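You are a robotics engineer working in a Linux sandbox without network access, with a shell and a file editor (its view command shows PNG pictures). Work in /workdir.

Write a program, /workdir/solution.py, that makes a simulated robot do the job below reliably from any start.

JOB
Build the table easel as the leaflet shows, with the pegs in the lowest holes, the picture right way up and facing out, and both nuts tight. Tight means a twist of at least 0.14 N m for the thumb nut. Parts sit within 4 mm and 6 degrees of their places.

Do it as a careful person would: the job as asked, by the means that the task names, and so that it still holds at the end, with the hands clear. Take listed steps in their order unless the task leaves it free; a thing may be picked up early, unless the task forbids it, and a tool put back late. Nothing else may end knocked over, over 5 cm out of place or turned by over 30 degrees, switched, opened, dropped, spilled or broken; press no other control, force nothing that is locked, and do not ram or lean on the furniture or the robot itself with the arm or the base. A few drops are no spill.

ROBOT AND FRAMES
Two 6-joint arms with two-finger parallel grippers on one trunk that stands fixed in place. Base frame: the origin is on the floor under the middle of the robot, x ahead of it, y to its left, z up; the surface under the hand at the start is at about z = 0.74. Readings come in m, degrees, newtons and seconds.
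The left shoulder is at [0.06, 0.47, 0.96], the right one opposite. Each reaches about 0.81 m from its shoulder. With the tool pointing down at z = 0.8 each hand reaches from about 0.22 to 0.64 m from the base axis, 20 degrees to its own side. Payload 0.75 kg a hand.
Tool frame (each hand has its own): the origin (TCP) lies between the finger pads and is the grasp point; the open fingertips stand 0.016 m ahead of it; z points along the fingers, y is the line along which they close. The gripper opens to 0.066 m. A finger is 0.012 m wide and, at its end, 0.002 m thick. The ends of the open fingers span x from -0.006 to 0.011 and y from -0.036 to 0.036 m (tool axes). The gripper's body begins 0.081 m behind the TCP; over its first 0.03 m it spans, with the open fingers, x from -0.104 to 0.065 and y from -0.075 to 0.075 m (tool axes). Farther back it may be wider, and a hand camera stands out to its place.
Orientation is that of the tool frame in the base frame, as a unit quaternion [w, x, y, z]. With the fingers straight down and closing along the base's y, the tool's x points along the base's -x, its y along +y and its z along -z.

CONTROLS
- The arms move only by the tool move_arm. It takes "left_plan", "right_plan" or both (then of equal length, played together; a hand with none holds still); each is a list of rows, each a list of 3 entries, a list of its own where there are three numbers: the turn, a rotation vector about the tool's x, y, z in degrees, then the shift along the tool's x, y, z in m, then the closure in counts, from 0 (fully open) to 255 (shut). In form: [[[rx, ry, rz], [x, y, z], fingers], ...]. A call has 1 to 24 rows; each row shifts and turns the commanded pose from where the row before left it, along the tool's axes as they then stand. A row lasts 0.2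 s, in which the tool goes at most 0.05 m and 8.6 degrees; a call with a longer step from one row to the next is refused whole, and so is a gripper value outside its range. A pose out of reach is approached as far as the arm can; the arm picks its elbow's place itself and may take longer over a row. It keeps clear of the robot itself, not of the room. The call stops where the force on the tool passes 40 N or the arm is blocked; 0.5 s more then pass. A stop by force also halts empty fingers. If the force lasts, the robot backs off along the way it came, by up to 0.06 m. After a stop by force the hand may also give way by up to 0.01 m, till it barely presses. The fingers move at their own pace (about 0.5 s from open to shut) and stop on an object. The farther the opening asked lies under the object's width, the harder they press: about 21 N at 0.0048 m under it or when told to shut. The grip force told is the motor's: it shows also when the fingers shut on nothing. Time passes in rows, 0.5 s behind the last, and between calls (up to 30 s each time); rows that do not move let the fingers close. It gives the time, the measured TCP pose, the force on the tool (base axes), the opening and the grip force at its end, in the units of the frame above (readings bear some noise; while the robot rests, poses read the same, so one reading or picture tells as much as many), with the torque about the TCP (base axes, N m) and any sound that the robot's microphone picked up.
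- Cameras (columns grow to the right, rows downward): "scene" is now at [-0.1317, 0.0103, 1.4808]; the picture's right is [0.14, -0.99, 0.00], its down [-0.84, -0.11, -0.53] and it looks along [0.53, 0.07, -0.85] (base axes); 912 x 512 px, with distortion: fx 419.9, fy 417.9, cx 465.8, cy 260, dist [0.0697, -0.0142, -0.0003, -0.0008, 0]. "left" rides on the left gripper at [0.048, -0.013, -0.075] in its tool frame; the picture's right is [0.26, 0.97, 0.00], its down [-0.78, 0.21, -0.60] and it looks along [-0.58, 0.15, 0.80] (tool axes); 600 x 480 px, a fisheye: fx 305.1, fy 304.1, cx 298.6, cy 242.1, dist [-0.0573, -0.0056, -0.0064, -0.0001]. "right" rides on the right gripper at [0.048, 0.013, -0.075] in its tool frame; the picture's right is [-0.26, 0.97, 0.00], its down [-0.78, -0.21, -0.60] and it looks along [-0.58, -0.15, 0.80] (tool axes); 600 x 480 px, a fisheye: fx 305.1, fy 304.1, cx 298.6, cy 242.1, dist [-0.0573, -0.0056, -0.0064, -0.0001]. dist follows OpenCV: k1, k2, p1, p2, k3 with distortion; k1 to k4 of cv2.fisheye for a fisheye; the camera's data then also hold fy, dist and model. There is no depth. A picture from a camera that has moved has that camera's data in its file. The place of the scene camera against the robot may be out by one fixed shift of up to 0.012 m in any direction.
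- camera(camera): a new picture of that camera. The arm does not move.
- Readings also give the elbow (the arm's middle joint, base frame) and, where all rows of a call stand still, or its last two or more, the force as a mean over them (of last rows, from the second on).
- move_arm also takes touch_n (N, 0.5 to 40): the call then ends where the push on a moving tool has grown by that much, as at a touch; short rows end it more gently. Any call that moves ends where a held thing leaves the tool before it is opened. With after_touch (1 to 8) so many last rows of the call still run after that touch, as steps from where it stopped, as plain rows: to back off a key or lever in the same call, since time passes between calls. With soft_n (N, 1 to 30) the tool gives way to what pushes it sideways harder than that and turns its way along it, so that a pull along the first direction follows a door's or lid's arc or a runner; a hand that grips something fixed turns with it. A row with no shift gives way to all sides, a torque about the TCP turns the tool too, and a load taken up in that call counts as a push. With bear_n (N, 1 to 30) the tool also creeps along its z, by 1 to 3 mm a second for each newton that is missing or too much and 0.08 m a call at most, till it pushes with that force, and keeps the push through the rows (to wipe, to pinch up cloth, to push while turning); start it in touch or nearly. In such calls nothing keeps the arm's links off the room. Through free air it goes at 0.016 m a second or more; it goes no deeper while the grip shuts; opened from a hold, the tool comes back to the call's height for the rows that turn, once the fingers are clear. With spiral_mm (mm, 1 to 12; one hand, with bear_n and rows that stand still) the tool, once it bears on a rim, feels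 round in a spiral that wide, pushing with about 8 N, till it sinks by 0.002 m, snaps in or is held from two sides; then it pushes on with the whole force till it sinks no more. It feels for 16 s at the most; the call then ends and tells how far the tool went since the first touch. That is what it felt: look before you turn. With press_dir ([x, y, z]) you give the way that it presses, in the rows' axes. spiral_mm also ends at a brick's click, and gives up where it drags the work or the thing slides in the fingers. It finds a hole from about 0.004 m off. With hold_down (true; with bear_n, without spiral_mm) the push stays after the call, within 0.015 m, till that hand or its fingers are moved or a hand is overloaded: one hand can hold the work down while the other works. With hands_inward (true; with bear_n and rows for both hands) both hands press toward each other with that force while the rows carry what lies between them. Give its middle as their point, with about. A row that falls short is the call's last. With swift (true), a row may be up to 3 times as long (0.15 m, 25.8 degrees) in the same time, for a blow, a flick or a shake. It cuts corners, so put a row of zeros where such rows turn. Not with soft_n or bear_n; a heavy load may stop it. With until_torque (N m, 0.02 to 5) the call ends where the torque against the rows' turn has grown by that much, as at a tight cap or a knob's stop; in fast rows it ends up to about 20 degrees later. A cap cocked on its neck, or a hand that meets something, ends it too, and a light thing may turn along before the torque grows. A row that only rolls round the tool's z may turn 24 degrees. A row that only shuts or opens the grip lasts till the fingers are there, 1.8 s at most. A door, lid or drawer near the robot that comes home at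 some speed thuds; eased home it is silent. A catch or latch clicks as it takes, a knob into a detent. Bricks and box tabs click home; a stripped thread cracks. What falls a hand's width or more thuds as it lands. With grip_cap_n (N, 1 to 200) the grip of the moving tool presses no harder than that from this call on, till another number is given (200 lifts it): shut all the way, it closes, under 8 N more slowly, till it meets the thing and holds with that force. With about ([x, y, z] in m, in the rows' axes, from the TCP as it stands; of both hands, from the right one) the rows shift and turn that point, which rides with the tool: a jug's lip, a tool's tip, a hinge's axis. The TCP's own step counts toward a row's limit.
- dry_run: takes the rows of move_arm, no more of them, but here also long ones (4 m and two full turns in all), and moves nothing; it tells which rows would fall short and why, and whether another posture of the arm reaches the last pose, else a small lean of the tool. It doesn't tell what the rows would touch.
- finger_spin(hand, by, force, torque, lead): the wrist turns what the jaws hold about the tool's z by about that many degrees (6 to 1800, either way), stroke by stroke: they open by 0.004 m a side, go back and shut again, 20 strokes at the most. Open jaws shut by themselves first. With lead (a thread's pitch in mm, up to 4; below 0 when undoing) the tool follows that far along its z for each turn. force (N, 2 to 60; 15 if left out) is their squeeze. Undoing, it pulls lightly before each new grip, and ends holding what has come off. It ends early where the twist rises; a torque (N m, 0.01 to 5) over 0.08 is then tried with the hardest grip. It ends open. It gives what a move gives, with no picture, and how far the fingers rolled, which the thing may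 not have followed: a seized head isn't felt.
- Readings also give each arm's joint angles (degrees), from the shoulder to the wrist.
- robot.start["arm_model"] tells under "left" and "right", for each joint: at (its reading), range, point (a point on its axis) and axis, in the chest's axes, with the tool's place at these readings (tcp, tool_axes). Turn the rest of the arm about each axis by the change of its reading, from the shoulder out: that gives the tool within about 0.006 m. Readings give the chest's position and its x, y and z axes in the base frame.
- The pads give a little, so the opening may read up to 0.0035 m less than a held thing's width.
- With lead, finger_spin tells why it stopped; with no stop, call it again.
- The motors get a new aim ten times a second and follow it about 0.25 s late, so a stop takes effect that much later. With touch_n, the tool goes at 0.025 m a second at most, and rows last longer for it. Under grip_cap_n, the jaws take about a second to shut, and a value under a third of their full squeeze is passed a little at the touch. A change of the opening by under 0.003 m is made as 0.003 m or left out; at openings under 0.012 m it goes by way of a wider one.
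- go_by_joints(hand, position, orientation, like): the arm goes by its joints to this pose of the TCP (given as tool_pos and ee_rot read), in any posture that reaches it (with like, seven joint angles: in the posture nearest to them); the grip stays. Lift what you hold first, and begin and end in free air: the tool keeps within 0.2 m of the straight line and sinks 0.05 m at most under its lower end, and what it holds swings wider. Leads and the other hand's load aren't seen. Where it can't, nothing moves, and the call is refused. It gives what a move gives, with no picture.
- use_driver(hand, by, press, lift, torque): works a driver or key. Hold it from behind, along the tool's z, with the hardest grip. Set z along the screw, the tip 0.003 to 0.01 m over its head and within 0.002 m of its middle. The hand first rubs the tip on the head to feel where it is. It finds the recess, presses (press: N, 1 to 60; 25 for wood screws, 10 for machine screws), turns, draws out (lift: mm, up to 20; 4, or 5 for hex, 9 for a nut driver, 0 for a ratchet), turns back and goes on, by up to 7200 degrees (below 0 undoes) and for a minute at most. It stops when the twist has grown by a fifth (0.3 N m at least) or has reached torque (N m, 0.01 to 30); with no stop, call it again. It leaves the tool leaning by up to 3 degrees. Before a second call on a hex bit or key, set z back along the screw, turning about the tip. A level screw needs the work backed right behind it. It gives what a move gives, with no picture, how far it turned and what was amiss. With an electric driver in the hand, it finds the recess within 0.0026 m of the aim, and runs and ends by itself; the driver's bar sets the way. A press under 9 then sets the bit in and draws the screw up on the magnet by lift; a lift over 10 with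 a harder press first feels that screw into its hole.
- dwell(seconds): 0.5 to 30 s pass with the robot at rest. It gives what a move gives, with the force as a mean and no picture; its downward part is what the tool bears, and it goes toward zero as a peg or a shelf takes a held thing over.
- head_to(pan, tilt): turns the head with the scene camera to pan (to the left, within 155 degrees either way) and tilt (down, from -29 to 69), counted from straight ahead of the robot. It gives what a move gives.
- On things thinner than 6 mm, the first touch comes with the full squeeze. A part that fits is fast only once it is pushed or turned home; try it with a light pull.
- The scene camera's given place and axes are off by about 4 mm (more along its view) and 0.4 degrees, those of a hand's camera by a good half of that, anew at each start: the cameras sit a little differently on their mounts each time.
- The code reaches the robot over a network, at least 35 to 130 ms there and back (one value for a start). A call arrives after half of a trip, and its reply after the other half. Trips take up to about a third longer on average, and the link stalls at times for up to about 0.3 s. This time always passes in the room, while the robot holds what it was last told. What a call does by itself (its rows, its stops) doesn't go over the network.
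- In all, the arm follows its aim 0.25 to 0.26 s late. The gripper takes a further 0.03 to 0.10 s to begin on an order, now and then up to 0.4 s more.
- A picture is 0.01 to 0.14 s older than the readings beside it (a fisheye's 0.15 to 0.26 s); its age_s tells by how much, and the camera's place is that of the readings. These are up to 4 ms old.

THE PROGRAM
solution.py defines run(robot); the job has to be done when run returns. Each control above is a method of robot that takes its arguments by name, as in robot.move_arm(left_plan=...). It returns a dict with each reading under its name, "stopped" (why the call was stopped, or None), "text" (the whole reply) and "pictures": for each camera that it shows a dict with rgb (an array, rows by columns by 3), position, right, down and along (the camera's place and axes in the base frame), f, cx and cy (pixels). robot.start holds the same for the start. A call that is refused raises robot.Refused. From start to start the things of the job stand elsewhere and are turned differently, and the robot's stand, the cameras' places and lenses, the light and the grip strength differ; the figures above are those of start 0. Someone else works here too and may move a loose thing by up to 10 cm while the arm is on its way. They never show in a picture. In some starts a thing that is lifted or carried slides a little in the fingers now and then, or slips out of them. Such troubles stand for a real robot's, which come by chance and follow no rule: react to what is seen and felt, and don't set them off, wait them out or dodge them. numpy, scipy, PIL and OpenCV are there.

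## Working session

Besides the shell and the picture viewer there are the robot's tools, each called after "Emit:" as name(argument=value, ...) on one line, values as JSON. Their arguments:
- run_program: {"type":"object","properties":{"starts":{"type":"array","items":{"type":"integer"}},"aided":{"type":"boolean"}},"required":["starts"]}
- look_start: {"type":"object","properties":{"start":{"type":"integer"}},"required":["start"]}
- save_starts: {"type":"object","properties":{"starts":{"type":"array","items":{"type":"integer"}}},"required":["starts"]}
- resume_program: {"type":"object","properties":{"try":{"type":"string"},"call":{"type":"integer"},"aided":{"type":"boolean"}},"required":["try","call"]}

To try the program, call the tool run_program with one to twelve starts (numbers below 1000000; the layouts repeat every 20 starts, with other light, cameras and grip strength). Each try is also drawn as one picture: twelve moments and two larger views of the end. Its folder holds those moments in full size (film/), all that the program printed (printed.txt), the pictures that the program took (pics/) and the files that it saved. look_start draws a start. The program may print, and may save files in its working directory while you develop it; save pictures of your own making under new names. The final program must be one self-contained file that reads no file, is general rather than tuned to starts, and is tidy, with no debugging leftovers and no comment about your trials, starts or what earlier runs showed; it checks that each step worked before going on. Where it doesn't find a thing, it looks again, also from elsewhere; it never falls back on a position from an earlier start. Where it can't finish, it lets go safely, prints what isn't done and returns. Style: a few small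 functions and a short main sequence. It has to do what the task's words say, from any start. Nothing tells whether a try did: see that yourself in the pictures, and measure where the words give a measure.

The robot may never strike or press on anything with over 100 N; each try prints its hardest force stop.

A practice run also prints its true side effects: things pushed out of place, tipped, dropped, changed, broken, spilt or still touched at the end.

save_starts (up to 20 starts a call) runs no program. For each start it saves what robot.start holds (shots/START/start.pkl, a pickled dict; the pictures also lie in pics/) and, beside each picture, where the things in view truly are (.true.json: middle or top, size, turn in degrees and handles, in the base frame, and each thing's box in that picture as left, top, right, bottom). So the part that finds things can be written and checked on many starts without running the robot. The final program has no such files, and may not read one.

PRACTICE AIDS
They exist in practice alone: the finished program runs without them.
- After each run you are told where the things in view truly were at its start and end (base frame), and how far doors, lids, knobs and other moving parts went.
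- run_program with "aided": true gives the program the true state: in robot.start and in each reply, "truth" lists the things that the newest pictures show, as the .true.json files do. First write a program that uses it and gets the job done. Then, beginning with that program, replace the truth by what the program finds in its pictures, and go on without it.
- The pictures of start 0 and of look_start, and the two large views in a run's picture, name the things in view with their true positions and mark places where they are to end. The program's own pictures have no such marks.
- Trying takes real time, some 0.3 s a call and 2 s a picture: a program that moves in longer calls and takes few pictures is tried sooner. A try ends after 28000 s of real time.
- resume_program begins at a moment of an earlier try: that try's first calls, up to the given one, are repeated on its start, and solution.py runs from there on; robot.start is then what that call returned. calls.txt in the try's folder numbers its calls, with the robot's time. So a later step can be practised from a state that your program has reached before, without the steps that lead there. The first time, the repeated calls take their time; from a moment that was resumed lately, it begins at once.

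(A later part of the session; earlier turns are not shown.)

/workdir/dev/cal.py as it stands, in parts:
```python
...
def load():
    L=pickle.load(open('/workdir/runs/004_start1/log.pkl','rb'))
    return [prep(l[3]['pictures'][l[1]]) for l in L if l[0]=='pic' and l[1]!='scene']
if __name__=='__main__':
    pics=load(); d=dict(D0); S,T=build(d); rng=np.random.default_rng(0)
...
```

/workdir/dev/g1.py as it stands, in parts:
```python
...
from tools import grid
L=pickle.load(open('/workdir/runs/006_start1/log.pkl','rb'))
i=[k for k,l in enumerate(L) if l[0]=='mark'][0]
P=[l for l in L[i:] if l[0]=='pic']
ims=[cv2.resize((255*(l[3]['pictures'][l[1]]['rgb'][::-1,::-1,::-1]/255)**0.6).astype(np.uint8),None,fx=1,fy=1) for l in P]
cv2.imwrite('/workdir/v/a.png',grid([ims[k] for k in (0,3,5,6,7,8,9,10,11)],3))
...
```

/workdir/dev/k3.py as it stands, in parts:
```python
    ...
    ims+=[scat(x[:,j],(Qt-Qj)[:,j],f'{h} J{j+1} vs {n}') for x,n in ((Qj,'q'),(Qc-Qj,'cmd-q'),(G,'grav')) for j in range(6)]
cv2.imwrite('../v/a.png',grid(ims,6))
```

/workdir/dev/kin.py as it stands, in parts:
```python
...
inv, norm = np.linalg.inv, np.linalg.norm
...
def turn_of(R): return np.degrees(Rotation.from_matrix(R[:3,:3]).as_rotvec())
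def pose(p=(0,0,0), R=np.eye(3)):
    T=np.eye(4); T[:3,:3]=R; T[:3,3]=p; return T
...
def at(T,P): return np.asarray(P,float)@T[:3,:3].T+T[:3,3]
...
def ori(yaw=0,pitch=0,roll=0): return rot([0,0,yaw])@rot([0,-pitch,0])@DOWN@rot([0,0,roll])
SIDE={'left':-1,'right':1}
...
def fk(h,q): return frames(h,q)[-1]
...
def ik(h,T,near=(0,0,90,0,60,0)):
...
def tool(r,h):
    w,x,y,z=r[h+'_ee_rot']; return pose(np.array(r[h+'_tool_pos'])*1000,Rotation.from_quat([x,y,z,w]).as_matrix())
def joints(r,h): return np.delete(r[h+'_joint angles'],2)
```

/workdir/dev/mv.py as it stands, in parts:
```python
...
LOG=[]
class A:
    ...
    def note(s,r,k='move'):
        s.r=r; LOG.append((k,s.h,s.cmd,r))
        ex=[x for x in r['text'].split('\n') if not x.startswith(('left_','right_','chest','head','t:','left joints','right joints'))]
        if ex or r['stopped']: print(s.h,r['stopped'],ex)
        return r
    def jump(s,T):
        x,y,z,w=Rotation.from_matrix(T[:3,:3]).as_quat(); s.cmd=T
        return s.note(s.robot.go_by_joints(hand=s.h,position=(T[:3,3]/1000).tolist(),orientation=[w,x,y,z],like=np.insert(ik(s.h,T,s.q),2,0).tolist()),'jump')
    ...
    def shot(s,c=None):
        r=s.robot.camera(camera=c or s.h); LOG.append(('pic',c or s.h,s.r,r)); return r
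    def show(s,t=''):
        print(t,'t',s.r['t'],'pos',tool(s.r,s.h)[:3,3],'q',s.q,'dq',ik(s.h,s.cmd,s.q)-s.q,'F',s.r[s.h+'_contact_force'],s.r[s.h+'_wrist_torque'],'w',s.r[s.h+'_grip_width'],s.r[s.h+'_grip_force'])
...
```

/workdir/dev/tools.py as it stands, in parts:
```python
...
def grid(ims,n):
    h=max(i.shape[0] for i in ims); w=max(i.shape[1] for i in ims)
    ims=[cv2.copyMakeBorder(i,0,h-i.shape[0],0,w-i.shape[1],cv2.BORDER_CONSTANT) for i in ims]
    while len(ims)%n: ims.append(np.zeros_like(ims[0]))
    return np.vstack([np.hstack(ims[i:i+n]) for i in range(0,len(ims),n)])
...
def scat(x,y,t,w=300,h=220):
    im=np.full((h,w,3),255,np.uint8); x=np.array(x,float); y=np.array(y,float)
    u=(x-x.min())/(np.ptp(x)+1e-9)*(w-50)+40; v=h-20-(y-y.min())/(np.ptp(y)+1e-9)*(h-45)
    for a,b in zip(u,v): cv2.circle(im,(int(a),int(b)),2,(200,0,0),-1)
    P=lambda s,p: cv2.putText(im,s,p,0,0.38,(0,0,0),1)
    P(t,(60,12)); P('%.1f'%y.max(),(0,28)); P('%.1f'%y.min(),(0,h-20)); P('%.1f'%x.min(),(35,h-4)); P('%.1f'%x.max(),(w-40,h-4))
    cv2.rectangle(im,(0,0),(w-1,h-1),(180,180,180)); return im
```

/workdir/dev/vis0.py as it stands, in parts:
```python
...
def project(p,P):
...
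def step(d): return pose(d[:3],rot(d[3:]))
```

View /workdir/v/a.png

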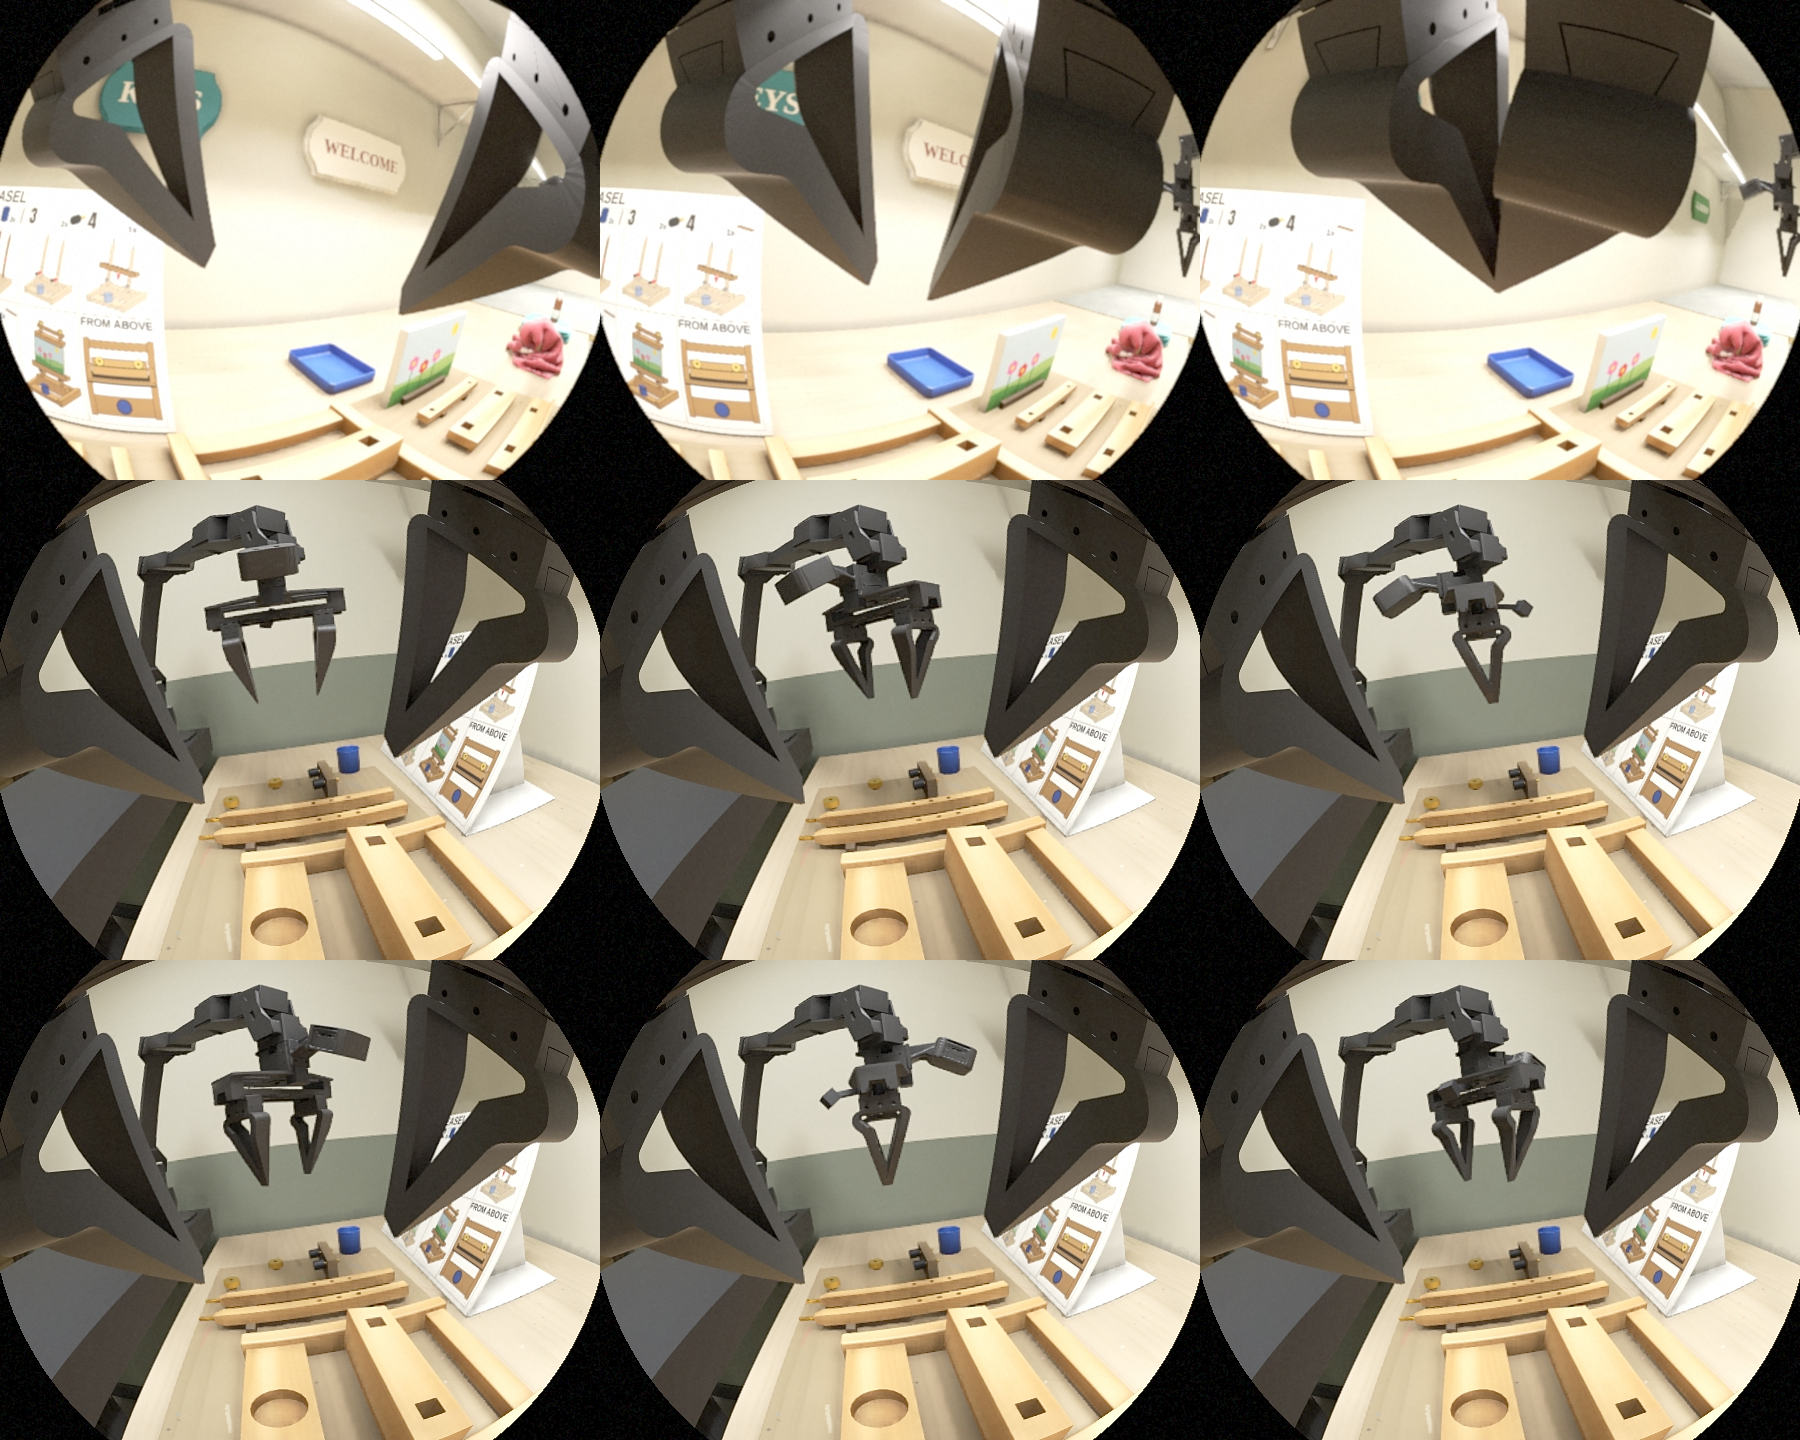

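```bash
cd /workdir/dev; cat > g2.py <<'E'
from vis0 import *
from tools import grid
from scipy.optimize import least_squares
L=pickle.load(open('/workdir/runs/006_start1/log.pkl','rb'))
i0=[k for k,l in enumerate(L) if l[0]=='mark'][0]
D=[o for o in pickle.load(open('k2.pkl','rb')) if o[4]<0.5 and o[5]>300]
CAL={}
for h in SIDE:
    d=[x for x in D if x[0]==h]
    Ms=[inv(fk(h,joints(x[1],h)))@x[2] for x in d]; M=pose(np.mean([m[:3,3] for m in Ms],0),Rotation.from_matrix([m[:3,:3] for m in Ms]).mean().as_matrix())
    Q=np.array([ik(h,x[2]@inv(M),joints(x[1],h)) for x in d])
    def res(x):
        out=[]
        for q,o in zip(Q,d):
            E=inv(pose(x[6:9])@fk(h,q+x[9:])@M@step(x[:6]))@o[3]; out.append(np.r_[E[:3,3],turn_of(E)*4])
        return np.r_[np.ravel(out),x*[.1,.1,.1,3,3,3,.1,.1,.1,.1,.1,.1,.1,.1,.1]]
    x=least_squares(res,np.zeros(15),loss='soft_l1').x; CAL[h]=(M,x); print(h,x, M[:3,3],turn_of(M))
def true(h,r): M,x=CAL[h]; return pose(x[6:9])@fk(h,ik(h,tool(r,h),joints(r,h))+x[9:])
def cam(h): M,x=CAL[h]; return M@step(x[:6])
def flat(p,C,ax,val,a0,a1,z0,z1,s):
    A,Zz=np.meshgrid(np.arange(a0,a1,1/s),np.arange(z0,z1,1/s)); W=np.stack([A,np.full_like(A,val),Zz] if ax==1 else [np.full_like(A,val),A,Zz],-1)
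    U=project(p,at(inv(C),W)).astype(np.float32); im=cv2.remap((255*(p['rgb'][:,:,::-1]/255)**0.6).astype(np.uint8),U[...,0],U[...,1],cv2.INTER_CUBIC)
    g=10 if s>4 else 20
    for z in range(int(np.ceil(z0/g))*g,z1,g):
        cv2.putText(im,str(z),(0,int((z-z0)*s)+4),0,.4,(255,0,0))
        for a in range(int(np.ceil(a0/g))*g,a1,g): cv2.circle(im,(int((a-a0)*s),int((z-z0)*s)),1,(0,0,255),-1)
    for a in range(int(np.ceil(a0/g))*g,a1,g): cv2.putText(im,str(a),(int((a-a0)*s)-10,12),0,.4,(255,0,0))
    return im
if __name__=='__main__':
    P=[l for l in L[i0:] if l[0]=='pic']; O=[l[3] for l in L[i0:] if l[0]=='other']
    ims=[]
    for k,s in ((0,1),(0,-1),(2,1)):
        w=P[k][2]['left_grip_width']*500; ims.append(flat(P[k][3]['pictures']['left'],cam('left'),1,s*w,-35,35,-80,25,7))
    for k,s in ((6,1),(6,-1)):
        ims.append(flat(P[k][3]['pictures']['right'],cam('right'),1,s*33,-35,35,-80,25,7))
    top=grid(ims[:4],4); ims=[]
    for k,ax in ((0,0),(2,1),(4,1)):
        C=inv(true('left',O[k]))@true('right',P[6+k][2])@cam('right'); ims.append(flat(P[6+k][3]['pictures']['right'],C,ax,0,-120,120,-260,30,2.6))
    cv2.imwrite('../v/a.png',grid([top,grid(ims,3)],1))
E
python g2.py
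```

```text
left [ 0.63885908 -4.00746062  2.50470686 -0.17971802  0.27131572  0.17963009
  0.08971297 -0.77924094 -0.48319407  0.77814175  0.20667212 -0.22511661
 -2.61560713  0.25211201 -1.6618514 ] [ 47.98157367 -13.24229826 -75.26136808] [-31.19129991 -23.98252426  72.349861  ]
right [-1.43264319 -0.07149198 -0.34095315 -0.1601908  -0.04412861 -0.0317052
 -6.21278794  6.87096993 -0.06239334  1.82647342  0.22432886 -0.03738636
 -6.45042136 -1.37512769 -0.43346757] [ 48.22761628  12.49823541 -74.58880439] [-25.72746307 -33.39118825 100.81438349]
```

View /workdir/v/a.png

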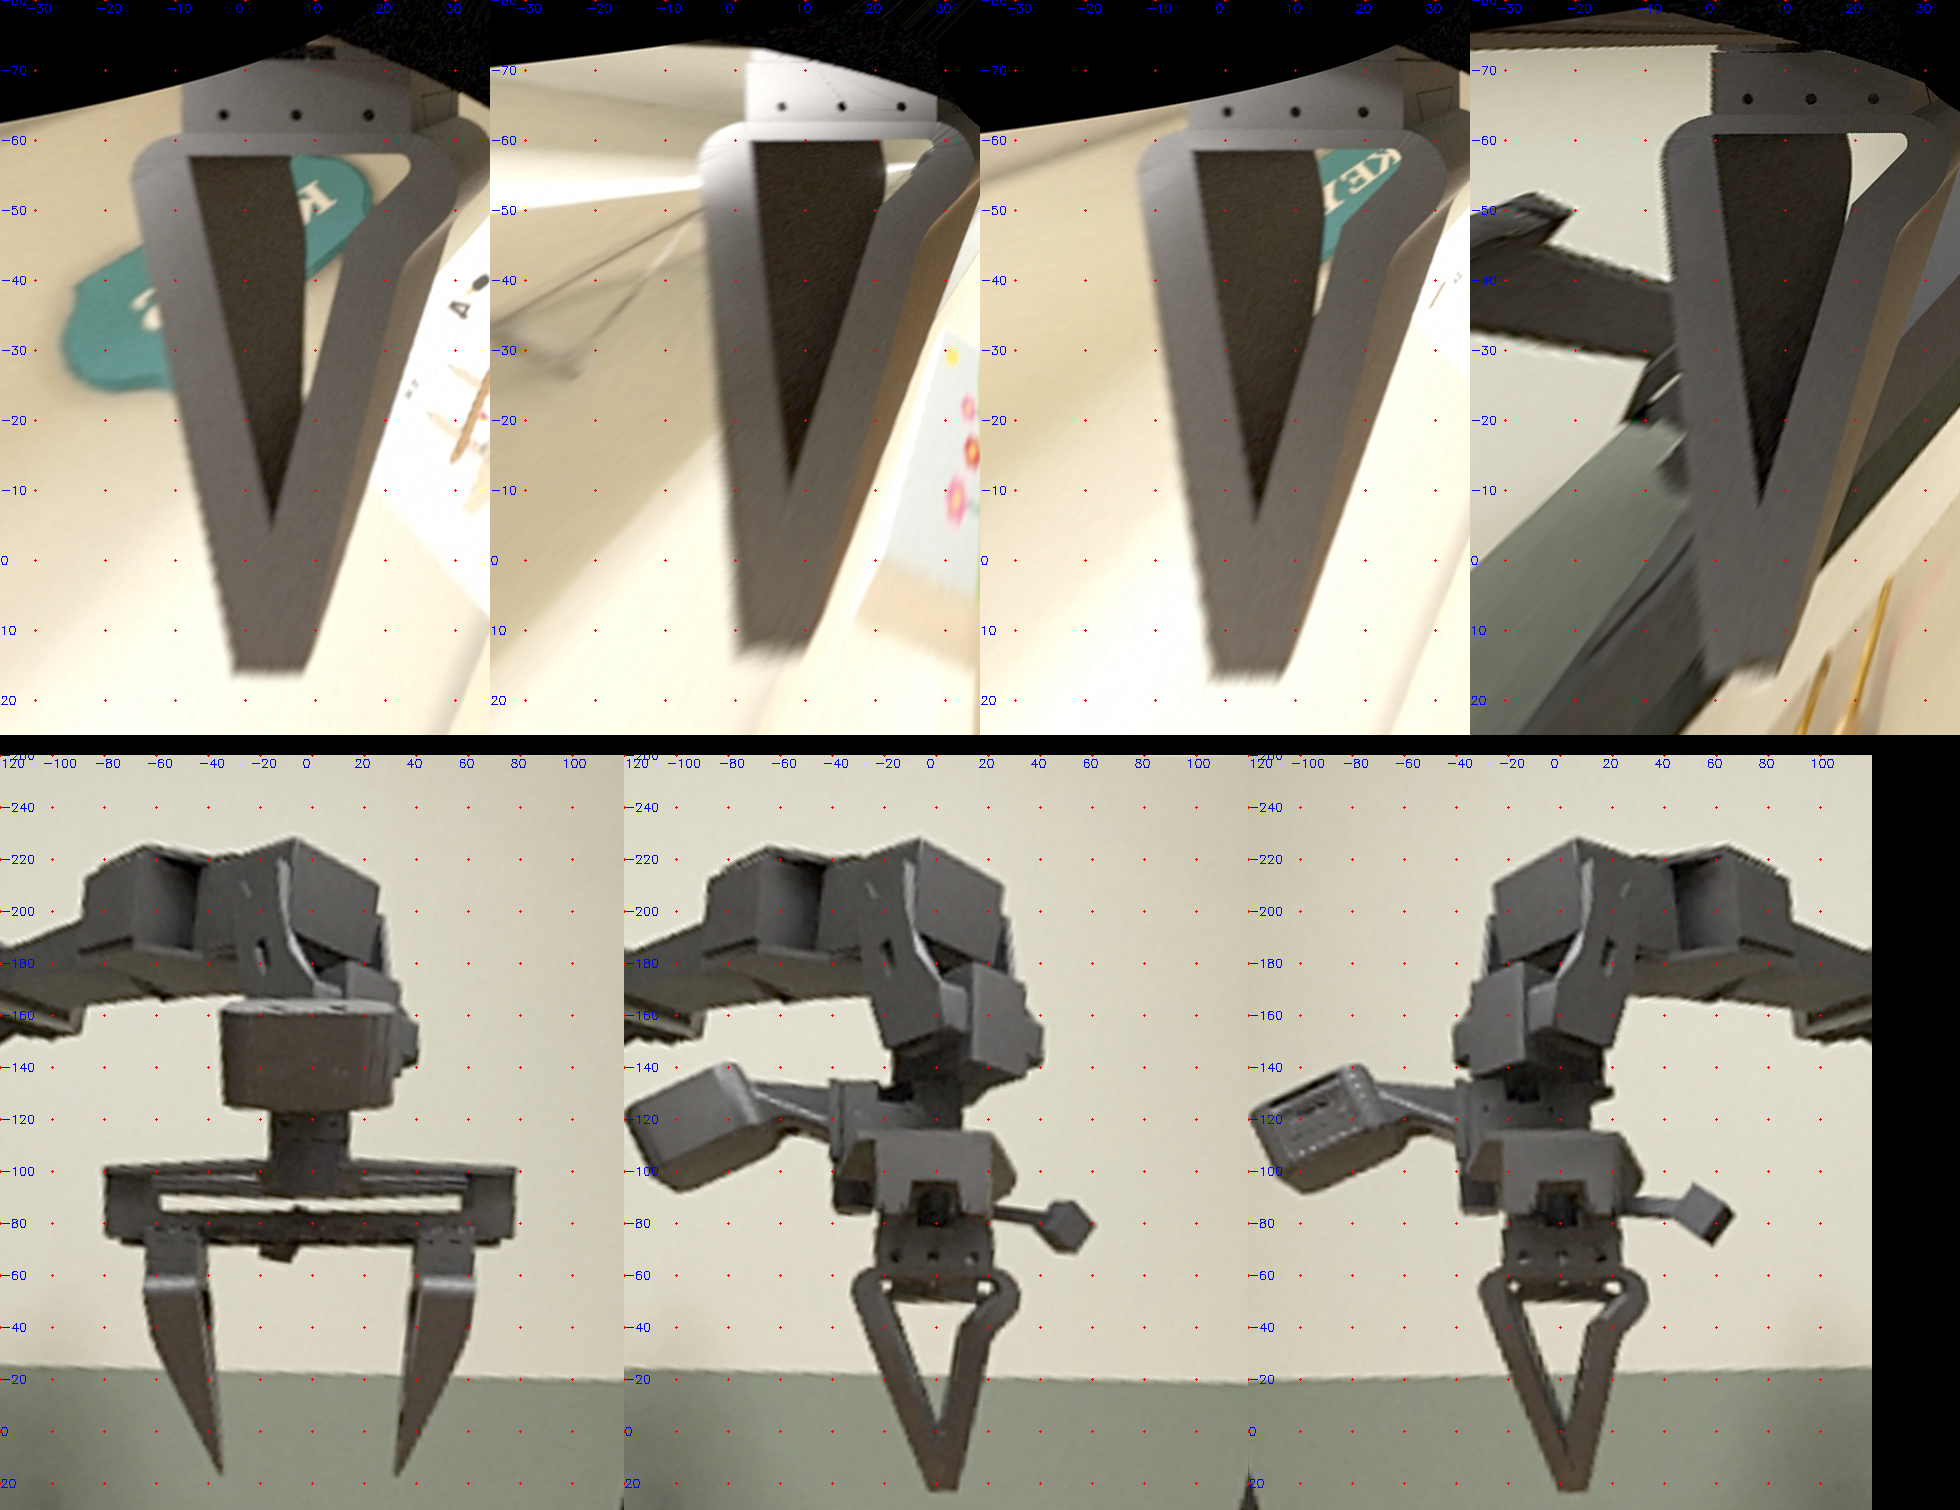

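```bash
cd /workdir/dev; cat > x5.py <<'E'
def run(robot):
    L,R=A(robot,'left'),A(robot,'right')
    park={'left':pose((300,480,1000),ori()),'right':pose((300,-480,1000),ori())}
    for a in (L,R): a.jump(park[a.h])
    out=[]
    for a,T in ((L,pose((430,20,950),ori(0,80))),(R,pose((450,-150,900),ori(90,50)))):
        a.go(T,still=2); q0=ik(a.h,T,a.q)
        amp=np.array([.8,2.2,1.4,1.2,1.2,1.2])
        seq=list(np.linspace(0,1,6))+list(np.linspace(1,-1,17)[1:])+[-1]*3+list(np.linspace(-1,1,17)[1:])+[1]*3+['d','d']+[-1,-1,1,1,0,0]
        for s in seq:
            if s=='d': a.note(robot.dwell(seconds=5))
            else: qc=q0+s*amp; a.go(fk(a.h,qc))
            out.append((a.h,qc,a.r))
        a.go(park[a.h])
    pickle.dump(out,open('log.pkl','wb'))
    off=np.array([0.78,0.21,-0.22,-2.61,0.25,-1.66])
    def go(p,R,**kw): L.go(fk('left',ik('left',pose(p,R),L.q)-off),**kw); L.show()
    L.g=255; Rr=ori(-60,20)
    go((339,-50,850),Rr); go((339,-50,778),Rr,step=10); L.shot()
    go((250,-50,778),Rr,step=5); L.shot(); go((255,-50,850),Rr); L.go(park['left'])
E
cat kin.py mv.py x5.py > ../solution.py
```

```text
(no output)
```

Emit:
run_program(starts=[1], aided=true)

```text
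start 1: the program ran to its end; ended at 132 s after 117 calls; force stops 0; side effects: none; picture: runs/007_start1/film.png
truly, at the start (base frame, m): easel upright middle [0.378, 0.115, 0.769], turned -90.0 degrees; ledge peg middle [0.428, 0.293, 0.777], turned -90.0 degrees; easel upright middle [0.378, 0.165, 0.769], turned -90.0 degrees; ledge peg middle [0.428, 0.237, 0.777], turned -90.0 degrees; canvas ledge middle [0.293, -0.315, 0.761], turned -90.0 degrees; flower canvas middle [0.514, -0.315, 0.812], turned -90.0 degrees; canvas clamp bar middle [0.377, -0.315, 0.762], turned -90.0 degrees; easel head rail middle [0.449, -0.315, 0.764], turned -90.0 degrees; blue dipper pot middle [0.494, 0.347, 0.772], turned -179.0 degrees; thumb nut middle [0.269, 0.249, 0.756], turned 131.0 degrees; thumb nut middle [0.345, 0.314, 0.756], turned -112.0 degrees; easel base middle [0.419, -0.05, 0.776], turned -90.0 degrees; easel work board middle [0.389, -0.05, 0.764], turned -90.0 degrees; blue tray middle [0.649, -0.235, 0.752], turned -90.0 degrees; easel leaflet middle [0.682, 0.245, 0.873], turned -95.0 degrees
truly, at the end (base frame, m): easel upright middle [0.378, 0.115, 0.769], turned -90.0 degrees; ledge peg middle [0.428, 0.293, 0.777], turned -90.0 degrees; easel upright middle [0.378, 0.165, 0.769], turned -90.0 degrees; ledge peg middle [0.428, 0.237, 0.777], turned -90.0 degrees; canvas ledge middle [0.293, -0.315, 0.761], turned -90.0 degrees; flower canvas middle [0.514, -0.315, 0.812], turned -90.0 degrees; canvas clamp bar middle [0.377, -0.315, 0.762], turned -90.0 degrees; easel head rail middle [0.449, -0.315, 0.764], turned -90.0 degrees; blue dipper pot middle [0.494, 0.347, 0.772], turned -179.0 degrees; thumb nut middle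 [0.269, 0.249, 0.756], turned 131.0 degrees; thumb nut middle [0.345, 0.314, 0.756], turned -112.0 degrees; painted red t-shirt middle [0.377, -0.666, 0.772], its own corners (two of the hem, then the upper outer ends) [[0.298, -0.67, 0.741], [0.37, -0.662, 0.741], [0.426, -0.764, 0.741], [0.322, -0.589, 0.741]], the middle of its top edge [0.461, -0.688, 0.745], 21% lying open
 t 121.0 pos [337.9 -42.3 844.9] q [61.13 40.57 72.12  1.53 48.11  4.57] dq [ 0.11  0.4  -1.79  0.16  0.36 -0.41] F [-5.0, 9.0, -0.1] [-0.11, -0.13, 0.0] w 0.0 26.2
 t 123.2 pos [340.3 -46.1 776. ] q [61.19 47.84 72.85  1.41 39.73  4.37] dq [ 0.05 -0.1  -0.35  0.12 -0.19  0.01] F [-0.6, 1.6, 5.4] [0.27, 0.15, 0.03] w 0.0 25.9
 t 127.4 pos [264.2 -45.7 775.9] q [69.3  42.12 84.59 -4.57 33.22 17.73] dq [ 1.24 -0.4   0.02  0.33  0.76  0.26] F [9.7, -7.7, 7.7] [0.26, 0.23, -0.01] w 0.0 25.9
 t 128.5 pos [251.9 -38.2 819.9] q [70.03 36.94 83.7  -2.87 42.76 15.77] dq [-0.05 -2.36 -1.58  0.18  0.75 -0.15] F [-0.1, 0.1, -4.7] [-0.17, -0.11, -0.02] w 0.0 25.3
```

```bash
cd /workdir/dev; cat > f1.py <<'E'
from kin import *
from tools import *
np.set_printoptions(precision=2,suppress=True,linewidth=200)
O=pickle.load(open('../runs/007_start1/log.pkl','rb')); ims=[]
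for h in SIDE:
    o=[x for x in O if x[0]==h]; qc=np.array([x[1] for x in o]); q=np.array([ik(h,tool(x[2],h),joints(x[2],h)) for x in o]); qj=np.array([joints(x[2],h) for x in o])
    print(h,(q-qj).std(0),(q-qj).mean(0))
    for j in range(6): ims.append(scat(qc[:,j]-qc[0,j],q[:,j]-qc[0,j],'%s J%d'%(h,j+1),320,300))
    if h=='left':
        for a,b,x in zip(qc,q,o): print(x[2]['t'],a-qc[0],b-a,x[2]['left_contact_force'])
ims=[grid(ims,6),cv2.resize(cv2.imread('../runs/007_start1/film.png'),None,fx=.8,fy=.8)]
cv2.imwrite('../v/a.png',grid(ims,1))
E
python f1.py
```

```text
left [0.03 0.05 0.07 0.08 0.06 0.07] [ 0.01  0.01 -0.01 -0.06  0.04  0.08]
7.6 [0. 0. 0. 0. 0. 0.] [-0.2   0.47  0.5   0.39 -0.4   0.07] [-1.6, 7.0, 3.2]
8.4 [0.16 0.44 0.28 0.24 0.24 0.24] [-0.22  0.47  0.09  0.21 -0.37 -0.03] [-1.3, 4.7, 2.3]
9.1 [0.32 0.88 0.56 0.48 0.48 0.48] [-0.23  0.3   0.17 -0.06 -0.41  0.12] [1.0, -0.1, 3.3]
9.9 [0.48 1.32 0.84 0.72 0.72 0.72] [-0.18  0.42  0.02  0.28 -0.3   0.05] [-0.6, 3.8, 2.2]
10.7 [0.64 1.76 1.12 0.96 0.96 0.96] [-0.07  0.51 -0.16  0.02 -0.2   0.06] [0.8, -0.6, 2.4]
11.4 [0.8 2.2 1.4 1.2 1.2 1.2] [-0.17  0.2   0.31 -0.05 -0.44  0.26] [0.8, -1.1, 1.6]
12.2 [0.7  1.92 1.22 1.05 1.05 1.05] [-0.08  0.47  0.54  0.15 -0.3   0.13] [-1.2, 4.9, 2.4]
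13.0 [0.6  1.65 1.05 0.9  0.9  0.9 ] [-0.01  0.71  0.74  0.32 -0.27 -0.  ] [-2.0, 6.0, 0.9]
13.7 [0.5  1.38 0.88 0.75 0.75 0.75] [ 0.11  1.03  0.23  0.85 -0.   -0.57] [-1.2, 6.7, 1.2]
14.5 [0.4 1.1 0.7 0.6 0.6 0.6] [0.23 1.36 0.37 0.24 0.15 0.1 ] [-0.2, 0.3, -0.1]
15.3 [0.3  0.83 0.53 0.45 0.45 0.45] [ 0.16  1.55  0.38  0.35  0.11 -0.25] [-1.6, 4.9, 0.2]
16.3 [0.2  0.55 0.35 0.3  0.3  0.3 ] [ 0.17  1.82  0.21  0.42 -0.05 -0.19] [0.4, -2.7, -2.0]
17.0 [0.1  0.27 0.17 0.15 0.15 0.15] [ 0.08  2.08  0.43  0.38 -0.13  0.08] [0.9, -4.1, -2.4]
17.8 [0. 0. 0. 0. 0. 0.] [0.2  2.41 0.29 0.51 0.12 0.02] [-0.8, 2.6, -3.5]
18.6 [-0.1  -0.27 -0.17 -0.15 -0.15 -0.15] [ 0.14  2.62  0.34  0.5  -0.06 -0.08] [0.5, -4.2, -4.3]
19.3 [-0.2  -0.55 -0.35 -0.3  -0.3  -0.3 ] [ 0.19  2.96  0.3   0.55  0.16 -0.36] [-0.6, 0.1, -5.1]
20.1 [-0.3  -0.83 -0.53 -0.45 -0.45 -0.45] [ 0.17  3.08  0.3   0.63  0.16 -0.27] [-0.9, -0.6, -5.3]
20.9 [-0.4 -1.1 -0.7 -0.6 -0.6 -0.6] [ 0.13  2.89  0.52  0.51 -0.04 -0.14] [0.5, -1.9, -4.0]
21.6 [-0.5  -1.38 -0.88 -0.75 -0.75 -0.75] [ 0.23  2.96  0.5   0.76  0.12 -0.23] [-0.4, -0.4, -5.6]
22.4 [-0.6  -1.65 -1.05 -0.9  -0.9  -0.9 ] [ 0.14  2.59  0.69  0.57 -0.17 -0.03] [0.7, -5.2, -4.8]
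23.1 [-0.7  -1.92 -1.22 -1.05 -1.05 -1.05] [ 0.19  2.95  0.47  0.77  0.13 -0.02] [-0.5, -0.9, -4.5]
24.0 [-0.8 -2.2 -1.4 -1.2 -1.2 -1.2] [0.13 2.91 0.59 0.22 0.09 0.1 ] [0.8, -4.0, -5.0]
24.8 [-0.8 -2.2 -1.4 -1.2 -1.2 -1.2] [ 0.11  2.83  0.66  0.15 -0.    0.18] [1.1, -3.9, -3.3]
25.5 [-0.8 -2.2 -1.4 -1.2 -1.2 -1.2] [ 0.1   2.85  0.65 -0.01  0.08  0.26] [0.8, -5.8, -4.6]
26.3 [-0.8 -2.2 -1.4 -1.2 -1.2 -1.2] [0.09 2.82 0.64 0.01 0.06 0.21] [0.7, -4.0, -4.2]
27.1 [-0.7  -1.92 -1.22 -1.05 -1.05 -1.05] [-0.01  2.42  0.46  0.05 -0.2   0.03] [1.0, -5.3, -4.3]
27.8 [-0.6  -1.65 -1.05 -0.9  -0.9  -0.9 ] [-0.11  2.18  0.25 -0.06 -0.29  0.11] [1.6, -5.1, -2.9]
28.6 [-0.5  -1.38 -0.88 -0.75 -0.75 -0.75] [-0.16  1.87  0.18  0.12 -0.22  0.09] [0.2, -0.1, -1.9]
29.4 [-0.4 -1.1 -0.7 -0.6 -0.6 -0.6] [-0.14  1.58 -0.1   0.37 -0.36 -0.22] [2.4, -1.9, -0.8]
30.1 [-0.3  -0.83 -0.53 -0.45 -0.45 -0.45] [-0.14  1.28 -0.02  0.16 -0.43  0.05] [3.2, -4.2, -0.2]
30.9 [-0.2  -0.55 -0.35 -0.3  -0.3  -0.3 ] [-0.22  1.05  0.21  0.03 -0.53  0.07] [2.7, -4.2, 0.5]
31.7 [-0.1  -0.27 -0.17 -0.15 -0.15 -0.15] [-0.18  0.76  0.17  0.08 -0.18  0.08] [0.2, 2.2, 0.6]
32.4 [0. 0. 0. 0. 0. 0.] [-0.19  0.58 -0.05  0.33 -0.2  -0.07] [2.6, -2.7, 2.2]
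33.3 [0.1  0.27 0.17 0.15 0.15 0.15] [-0.18  0.41  0.01  0.3  -0.26  0.  ] [-0.2, 3.1, 3.5]
34.1 [0.2  0.55 0.35 0.3  0.3  0.3 ] [-0.26  0.41  0.11 -0.16 -0.46  0.15] [0.1, 2.1, 1.4]
34.8 [0.3  0.83 0.53 0.45 0.45 0.45] [-0.28  0.19 -0.13  0.18 -0.54 -0.08] [1.0, -1.1, 2.2]
35.6 [0.4 1.1 0.7 0.6 0.6 0.6] [-0.3   0.18  0.21  0.05 -0.62  0.09] [0.8, 0.4, 3.6]
36.4 [0.5  1.38 0.88 0.75 0.75 0.75] [-0.15  0.16  0.24 -0.16 -0.41  0.21] [1.3, 0.0, 2.9]
37.1 [0.6  1.65 1.05 0.9  0.9  0.9 ] [-0.13  0.31  0.09  0.34 -0.31 -0.04] [0.5, 1.1, 2.3]
37.9 [0.7  1.92 1.22 1.05 1.05 1.05] [-0.21  0.4  -0.08  0.3  -0.39  0.13] [1.9, -1.3, 3.4]
38.7 [0.8 2.2 1.4 1.2 1.2 1.2] [-0.18  0.38 -0.06  0.17 -0.38  0.19] [0.4, -1.1, 2.9]
39.4 [0.8 2.2 1.4 1.2 1.2 1.2] [-0.18  0.36  0.05  0.09 -0.43  0.22] [0.7, -0.3, 2.6]
40.2 [0.8 2.2 1.4 1.2 1.2 1.2] [-0.16  0.41  0.    0.15 -0.35  0.12] [0.6, -0.5, 3.1]
41.0 [0.8 2.2 1.4 1.2 1.2 1.2] [-0.17  0.48 -0.07  0.15 -0.35  0.12] [0.4, 0.6, 3.1]
46.5 [0.8 2.2 1.4 1.2 1.2 1.2] [-0.13  0.55  0.1   0.16 -0.35  0.17] [0.8, 0.6, 2.3]
52.1 [0.8 2.2 1.4 1.2 1.2 1.2] [-0.1   0.61  0.24  0.11 -0.3   0.23] [0.0, 1.9, 2.3]
53.0 [-0.8 -2.2 -1.4 -1.2 -1.2 -1.2] [0.16 2.68 0.9  0.34 0.02 0.28] [-0.1, -1.0, -4.3]
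53.8 [-0.8 -2.2 -1.4 -1.2 -1.2 -1.2] [0.15 2.68 0.67 0.47 0.05 0.12] [-0.9, -2.0, -5.1]
54.8 [0.8 2.2 1.4 1.2 1.2 1.2] [-0.25  0.2   0.11 -0.06 -0.55 -0.18] [0.5, -0.4, 3.4]
55.5 [0.8 2.2 1.4 1.2 1.2 1.2] [-0.22  0.2   0.23 -0.09 -0.52 -0.05] [0.4, -0.3, 2.9]
56.3 [0. 0. 0. 0. 0. 0.] [-0.01  2.38  0.86  0.16 -0.    0.45] [-0.8, 1.3, -3.9]
57.0 [0. 0. 0. 0. 0. 0.] [-0.04  2.44  0.65  0.25  0.02  0.35] [-1.2, 1.7, -3.2]
right [0.04 0.04 0.07 0.09 0.06 0.09] [-0.    0.01  0.02  0.08  0.01 -0.02]
```

View /workdir/v/a.png

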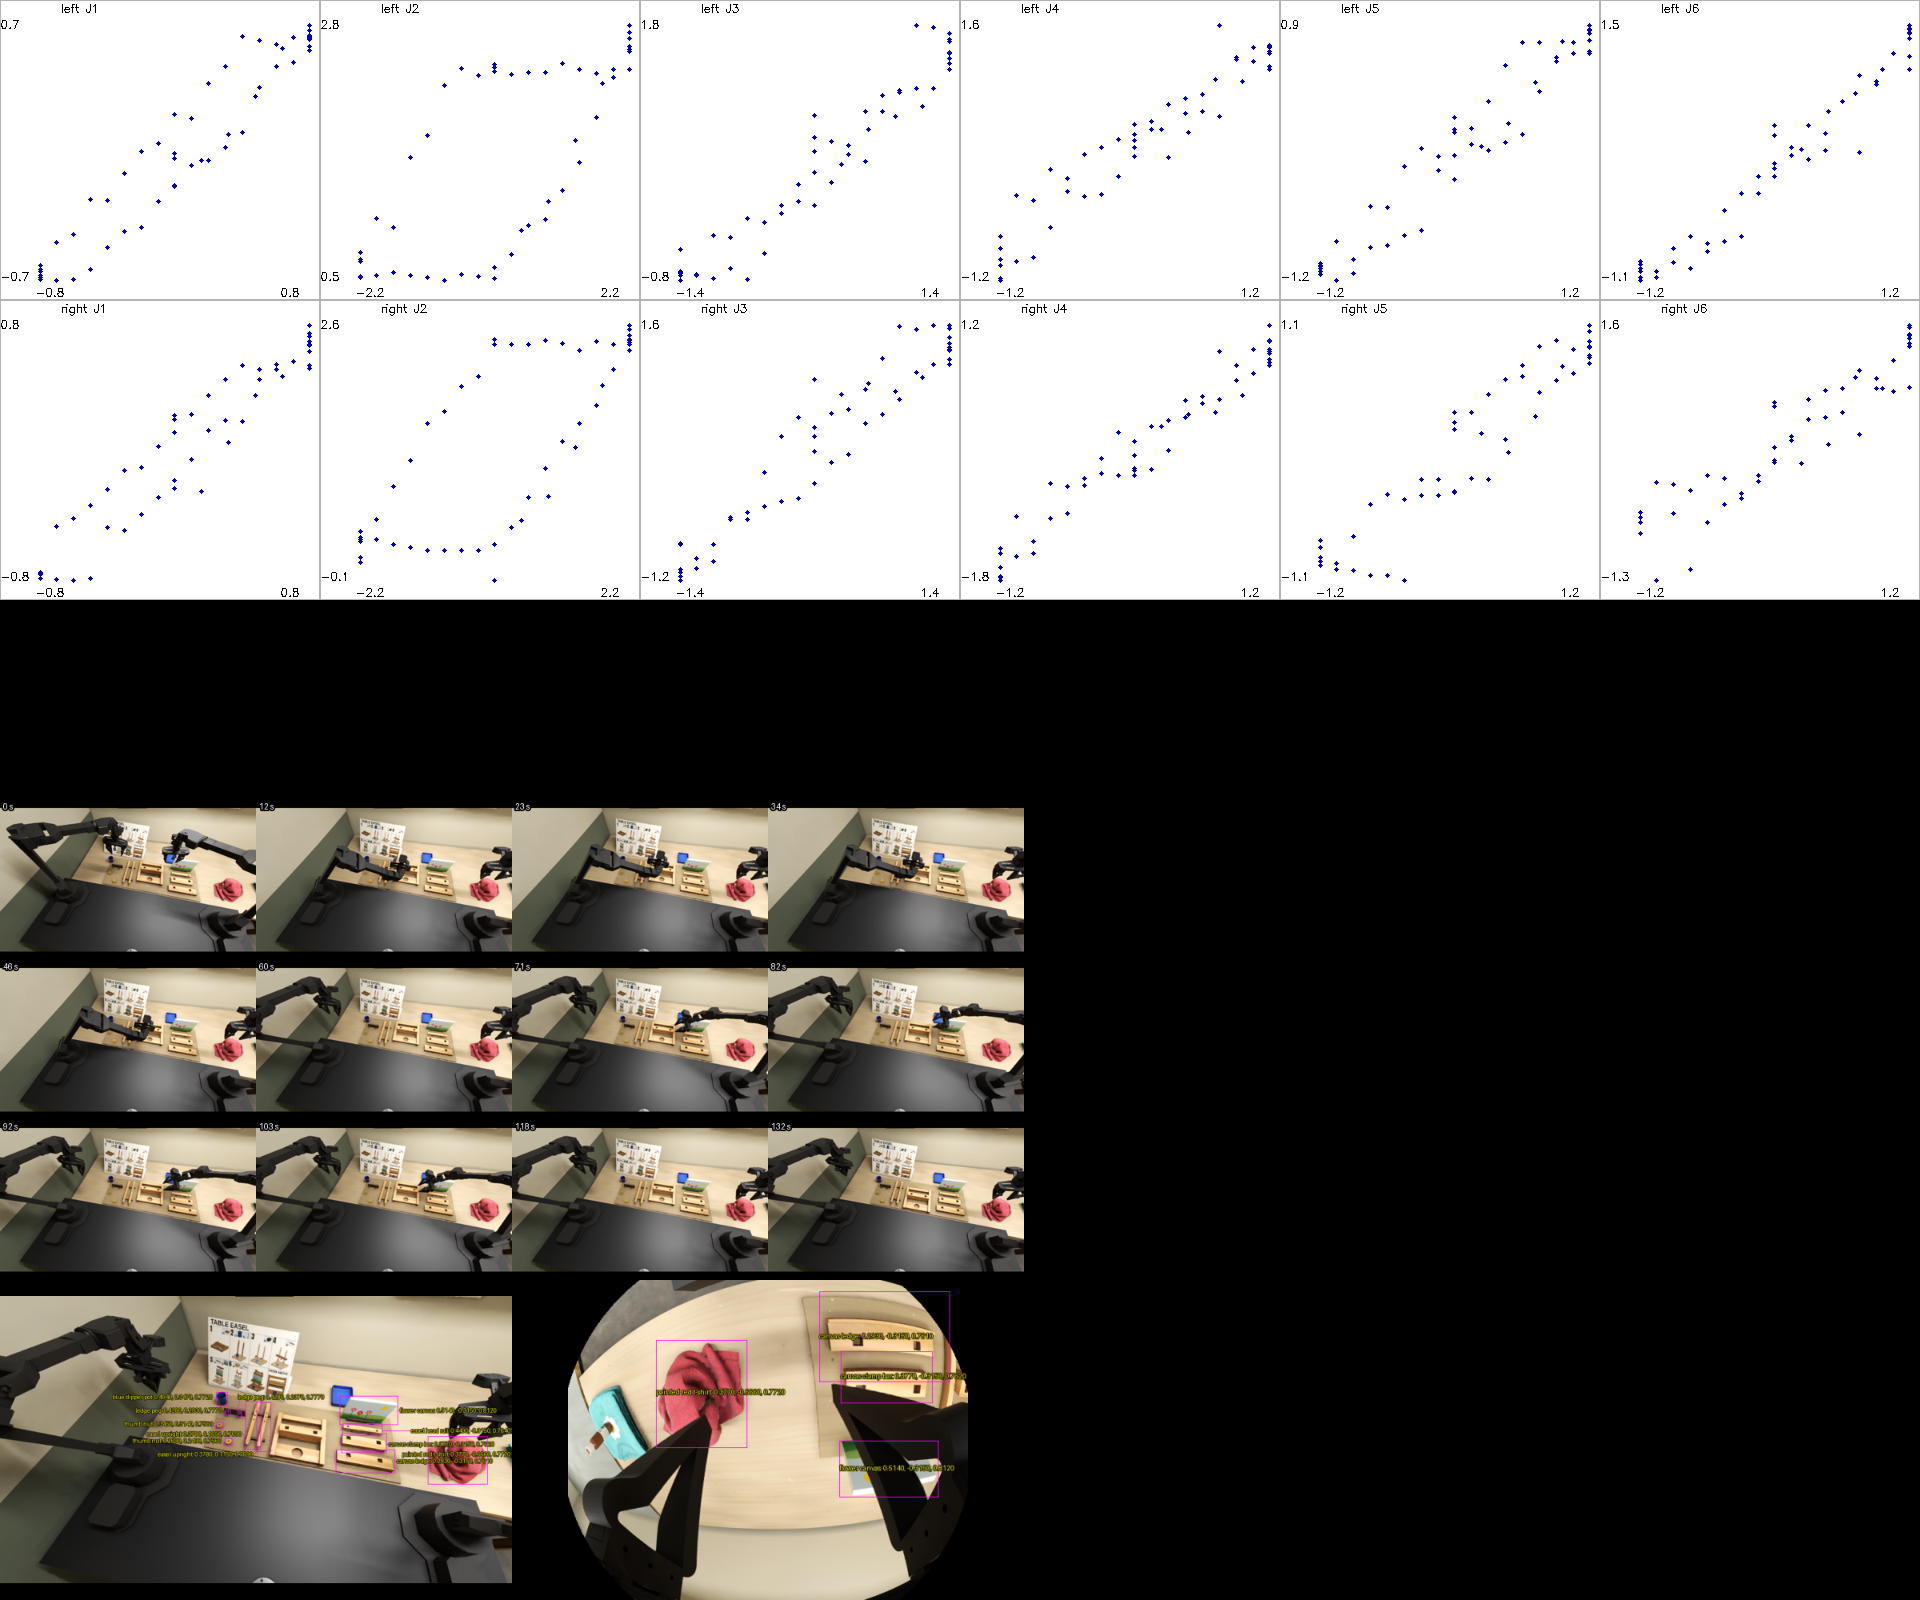

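```bash
cd /workdir/dev; cat > x6.py <<'E'
def run(robot):
    L,R=A(robot,'left'),A(robot,'right')
    park={'left':pose((300,480,1000),ori()),'right':pose((300,-480,1000),ori())}
    for a in (L,R): a.jump(park[a.h])
    out=[]
    a=L; T=pose((430,60,930),ori(-40,40)); a.go(T,still=2); q0=ik(a.h,T,a.q)
    def rec(k): out.append((k,ik(a.h,a.cmd,q0),a.r))
    for i in range(10): a.note(robot.dwell(seconds=.5)); rec('dwell')
    for i in range(15): a.go(a.cmd); rec('still')
    for i in range(10): a.go(a.cmd,still=8); rec('still9')
    for j in (2,4,0):
        for i in range(25): q0[j]+=.06; a.go(fk(a.h,q0)); rec('j%d'%j)
    for i in range(20): a.go(pose((0,0,-1))@a.cmd,step=.2); rec('slow')
    for i in range(12): a.go(pose((0,0,-1))@a.cmd,touch_n=30); rec('touch')
    for i in range(6): a.go(a.cmd); a.shot(); rec('pic')
    pickle.dump((out,LOG),open('log.pkl','wb'))
E
cat kin.py mv.py x6.py > ../solution.py
```

```text
(no output)
```

Emit:
run_program(starts=[1], aided=true)

```text
start 1: the program ran to its end; ended at 155 s after 157 calls; force stops 0; side effects: none; picture: runs/008_start1/film.png
truly, at the start (base frame, m): easel upright middle [0.378, 0.115, 0.769], turned -90.0 degrees; ledge peg middle [0.428, 0.293, 0.777], turned -90.0 degrees; easel upright middle [0.378, 0.165, 0.769], turned -90.0 degrees; ledge peg middle [0.428, 0.237, 0.777], turned -90.0 degrees; canvas ledge middle [0.293, -0.315, 0.761], turned -90.0 degrees; flower canvas middle [0.514, -0.315, 0.812], turned -90.0 degrees; canvas clamp bar middle [0.377, -0.315, 0.762], turned -90.0 degrees; easel head rail middle [0.449, -0.315, 0.764], turned -90.0 degrees; blue dipper pot middle [0.494, 0.347, 0.772], turned -179.0 degrees; thumb nut middle [0.269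, 0.249, 0.756], turned 131.0 degrees; thumb nut middle [0.345, 0.314, 0.756], turned -112.0 degrees; easel base middle [0.419, -0.05, 0.776], turned -90.0 degrees; easel work board middle [0.389, -0.05, 0.764], turned -90.0 degrees; blue tray middle [0.649, -0.235, 0.752], turned -90.0 degrees; easel leaflet middle [0.682, 0.245, 0.873], turned -95.0 degrees
truly, at the end (base frame, m): easel upright middle [0.378, 0.115, 0.769], turned -90.0 degrees; ledge peg middle [0.428, 0.293, 0.777], turned -90.0 degrees; easel upright middle [0.378, 0.165, 0.769], turned -90.0 degrees; ledge peg middle [0.428, 0.237, 0.777], turned -90.0 degrees; canvas ledge middle [0.293, -0.315, 0.761], turned -90.0 degrees; flower canvas middle [0.514, -0.315, 0.812], turned -90.0 degrees; canvas clamp bar middle [0.377, -0.315, 0.762], turned -90.0 degrees; easel head rail middle [0.449, -0.315, 0.764], turned -90.0 degrees; blue dipper pot middle [0.494, 0.347, 0.772], turned -179.0 degrees; thumb nut middle [0.269, 0.249, 0.756], turned 131.0 degrees; thumb nut middle [0.345, 0.314, 0.756], turned -112.0 degrees; easel base middle [0.419, -0.05, 0.776], turned -90.0 degrees; easel work board middle [0.389, -0.05, 0.764], turned -90.0 degrees; painted red t-shirt middle [0.377, -0.666, 0.772], its own corners (two of the hem, then the upper outer ends) [[0.298, -0.67, 0.741], [0.37, -0.662, 0.741], [0.426, -0.764, 0.741], [0.322, -0.589, 0.741]], the middle of its top edge [0.461, -0.688, 0.745], 21% lying open; easel leaflet middle [0.682, 0.245, 0.873], turned -95.0 degrees; blue tray middle [0.649, -0.235, 0.752], turned -90.0 degrees
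```

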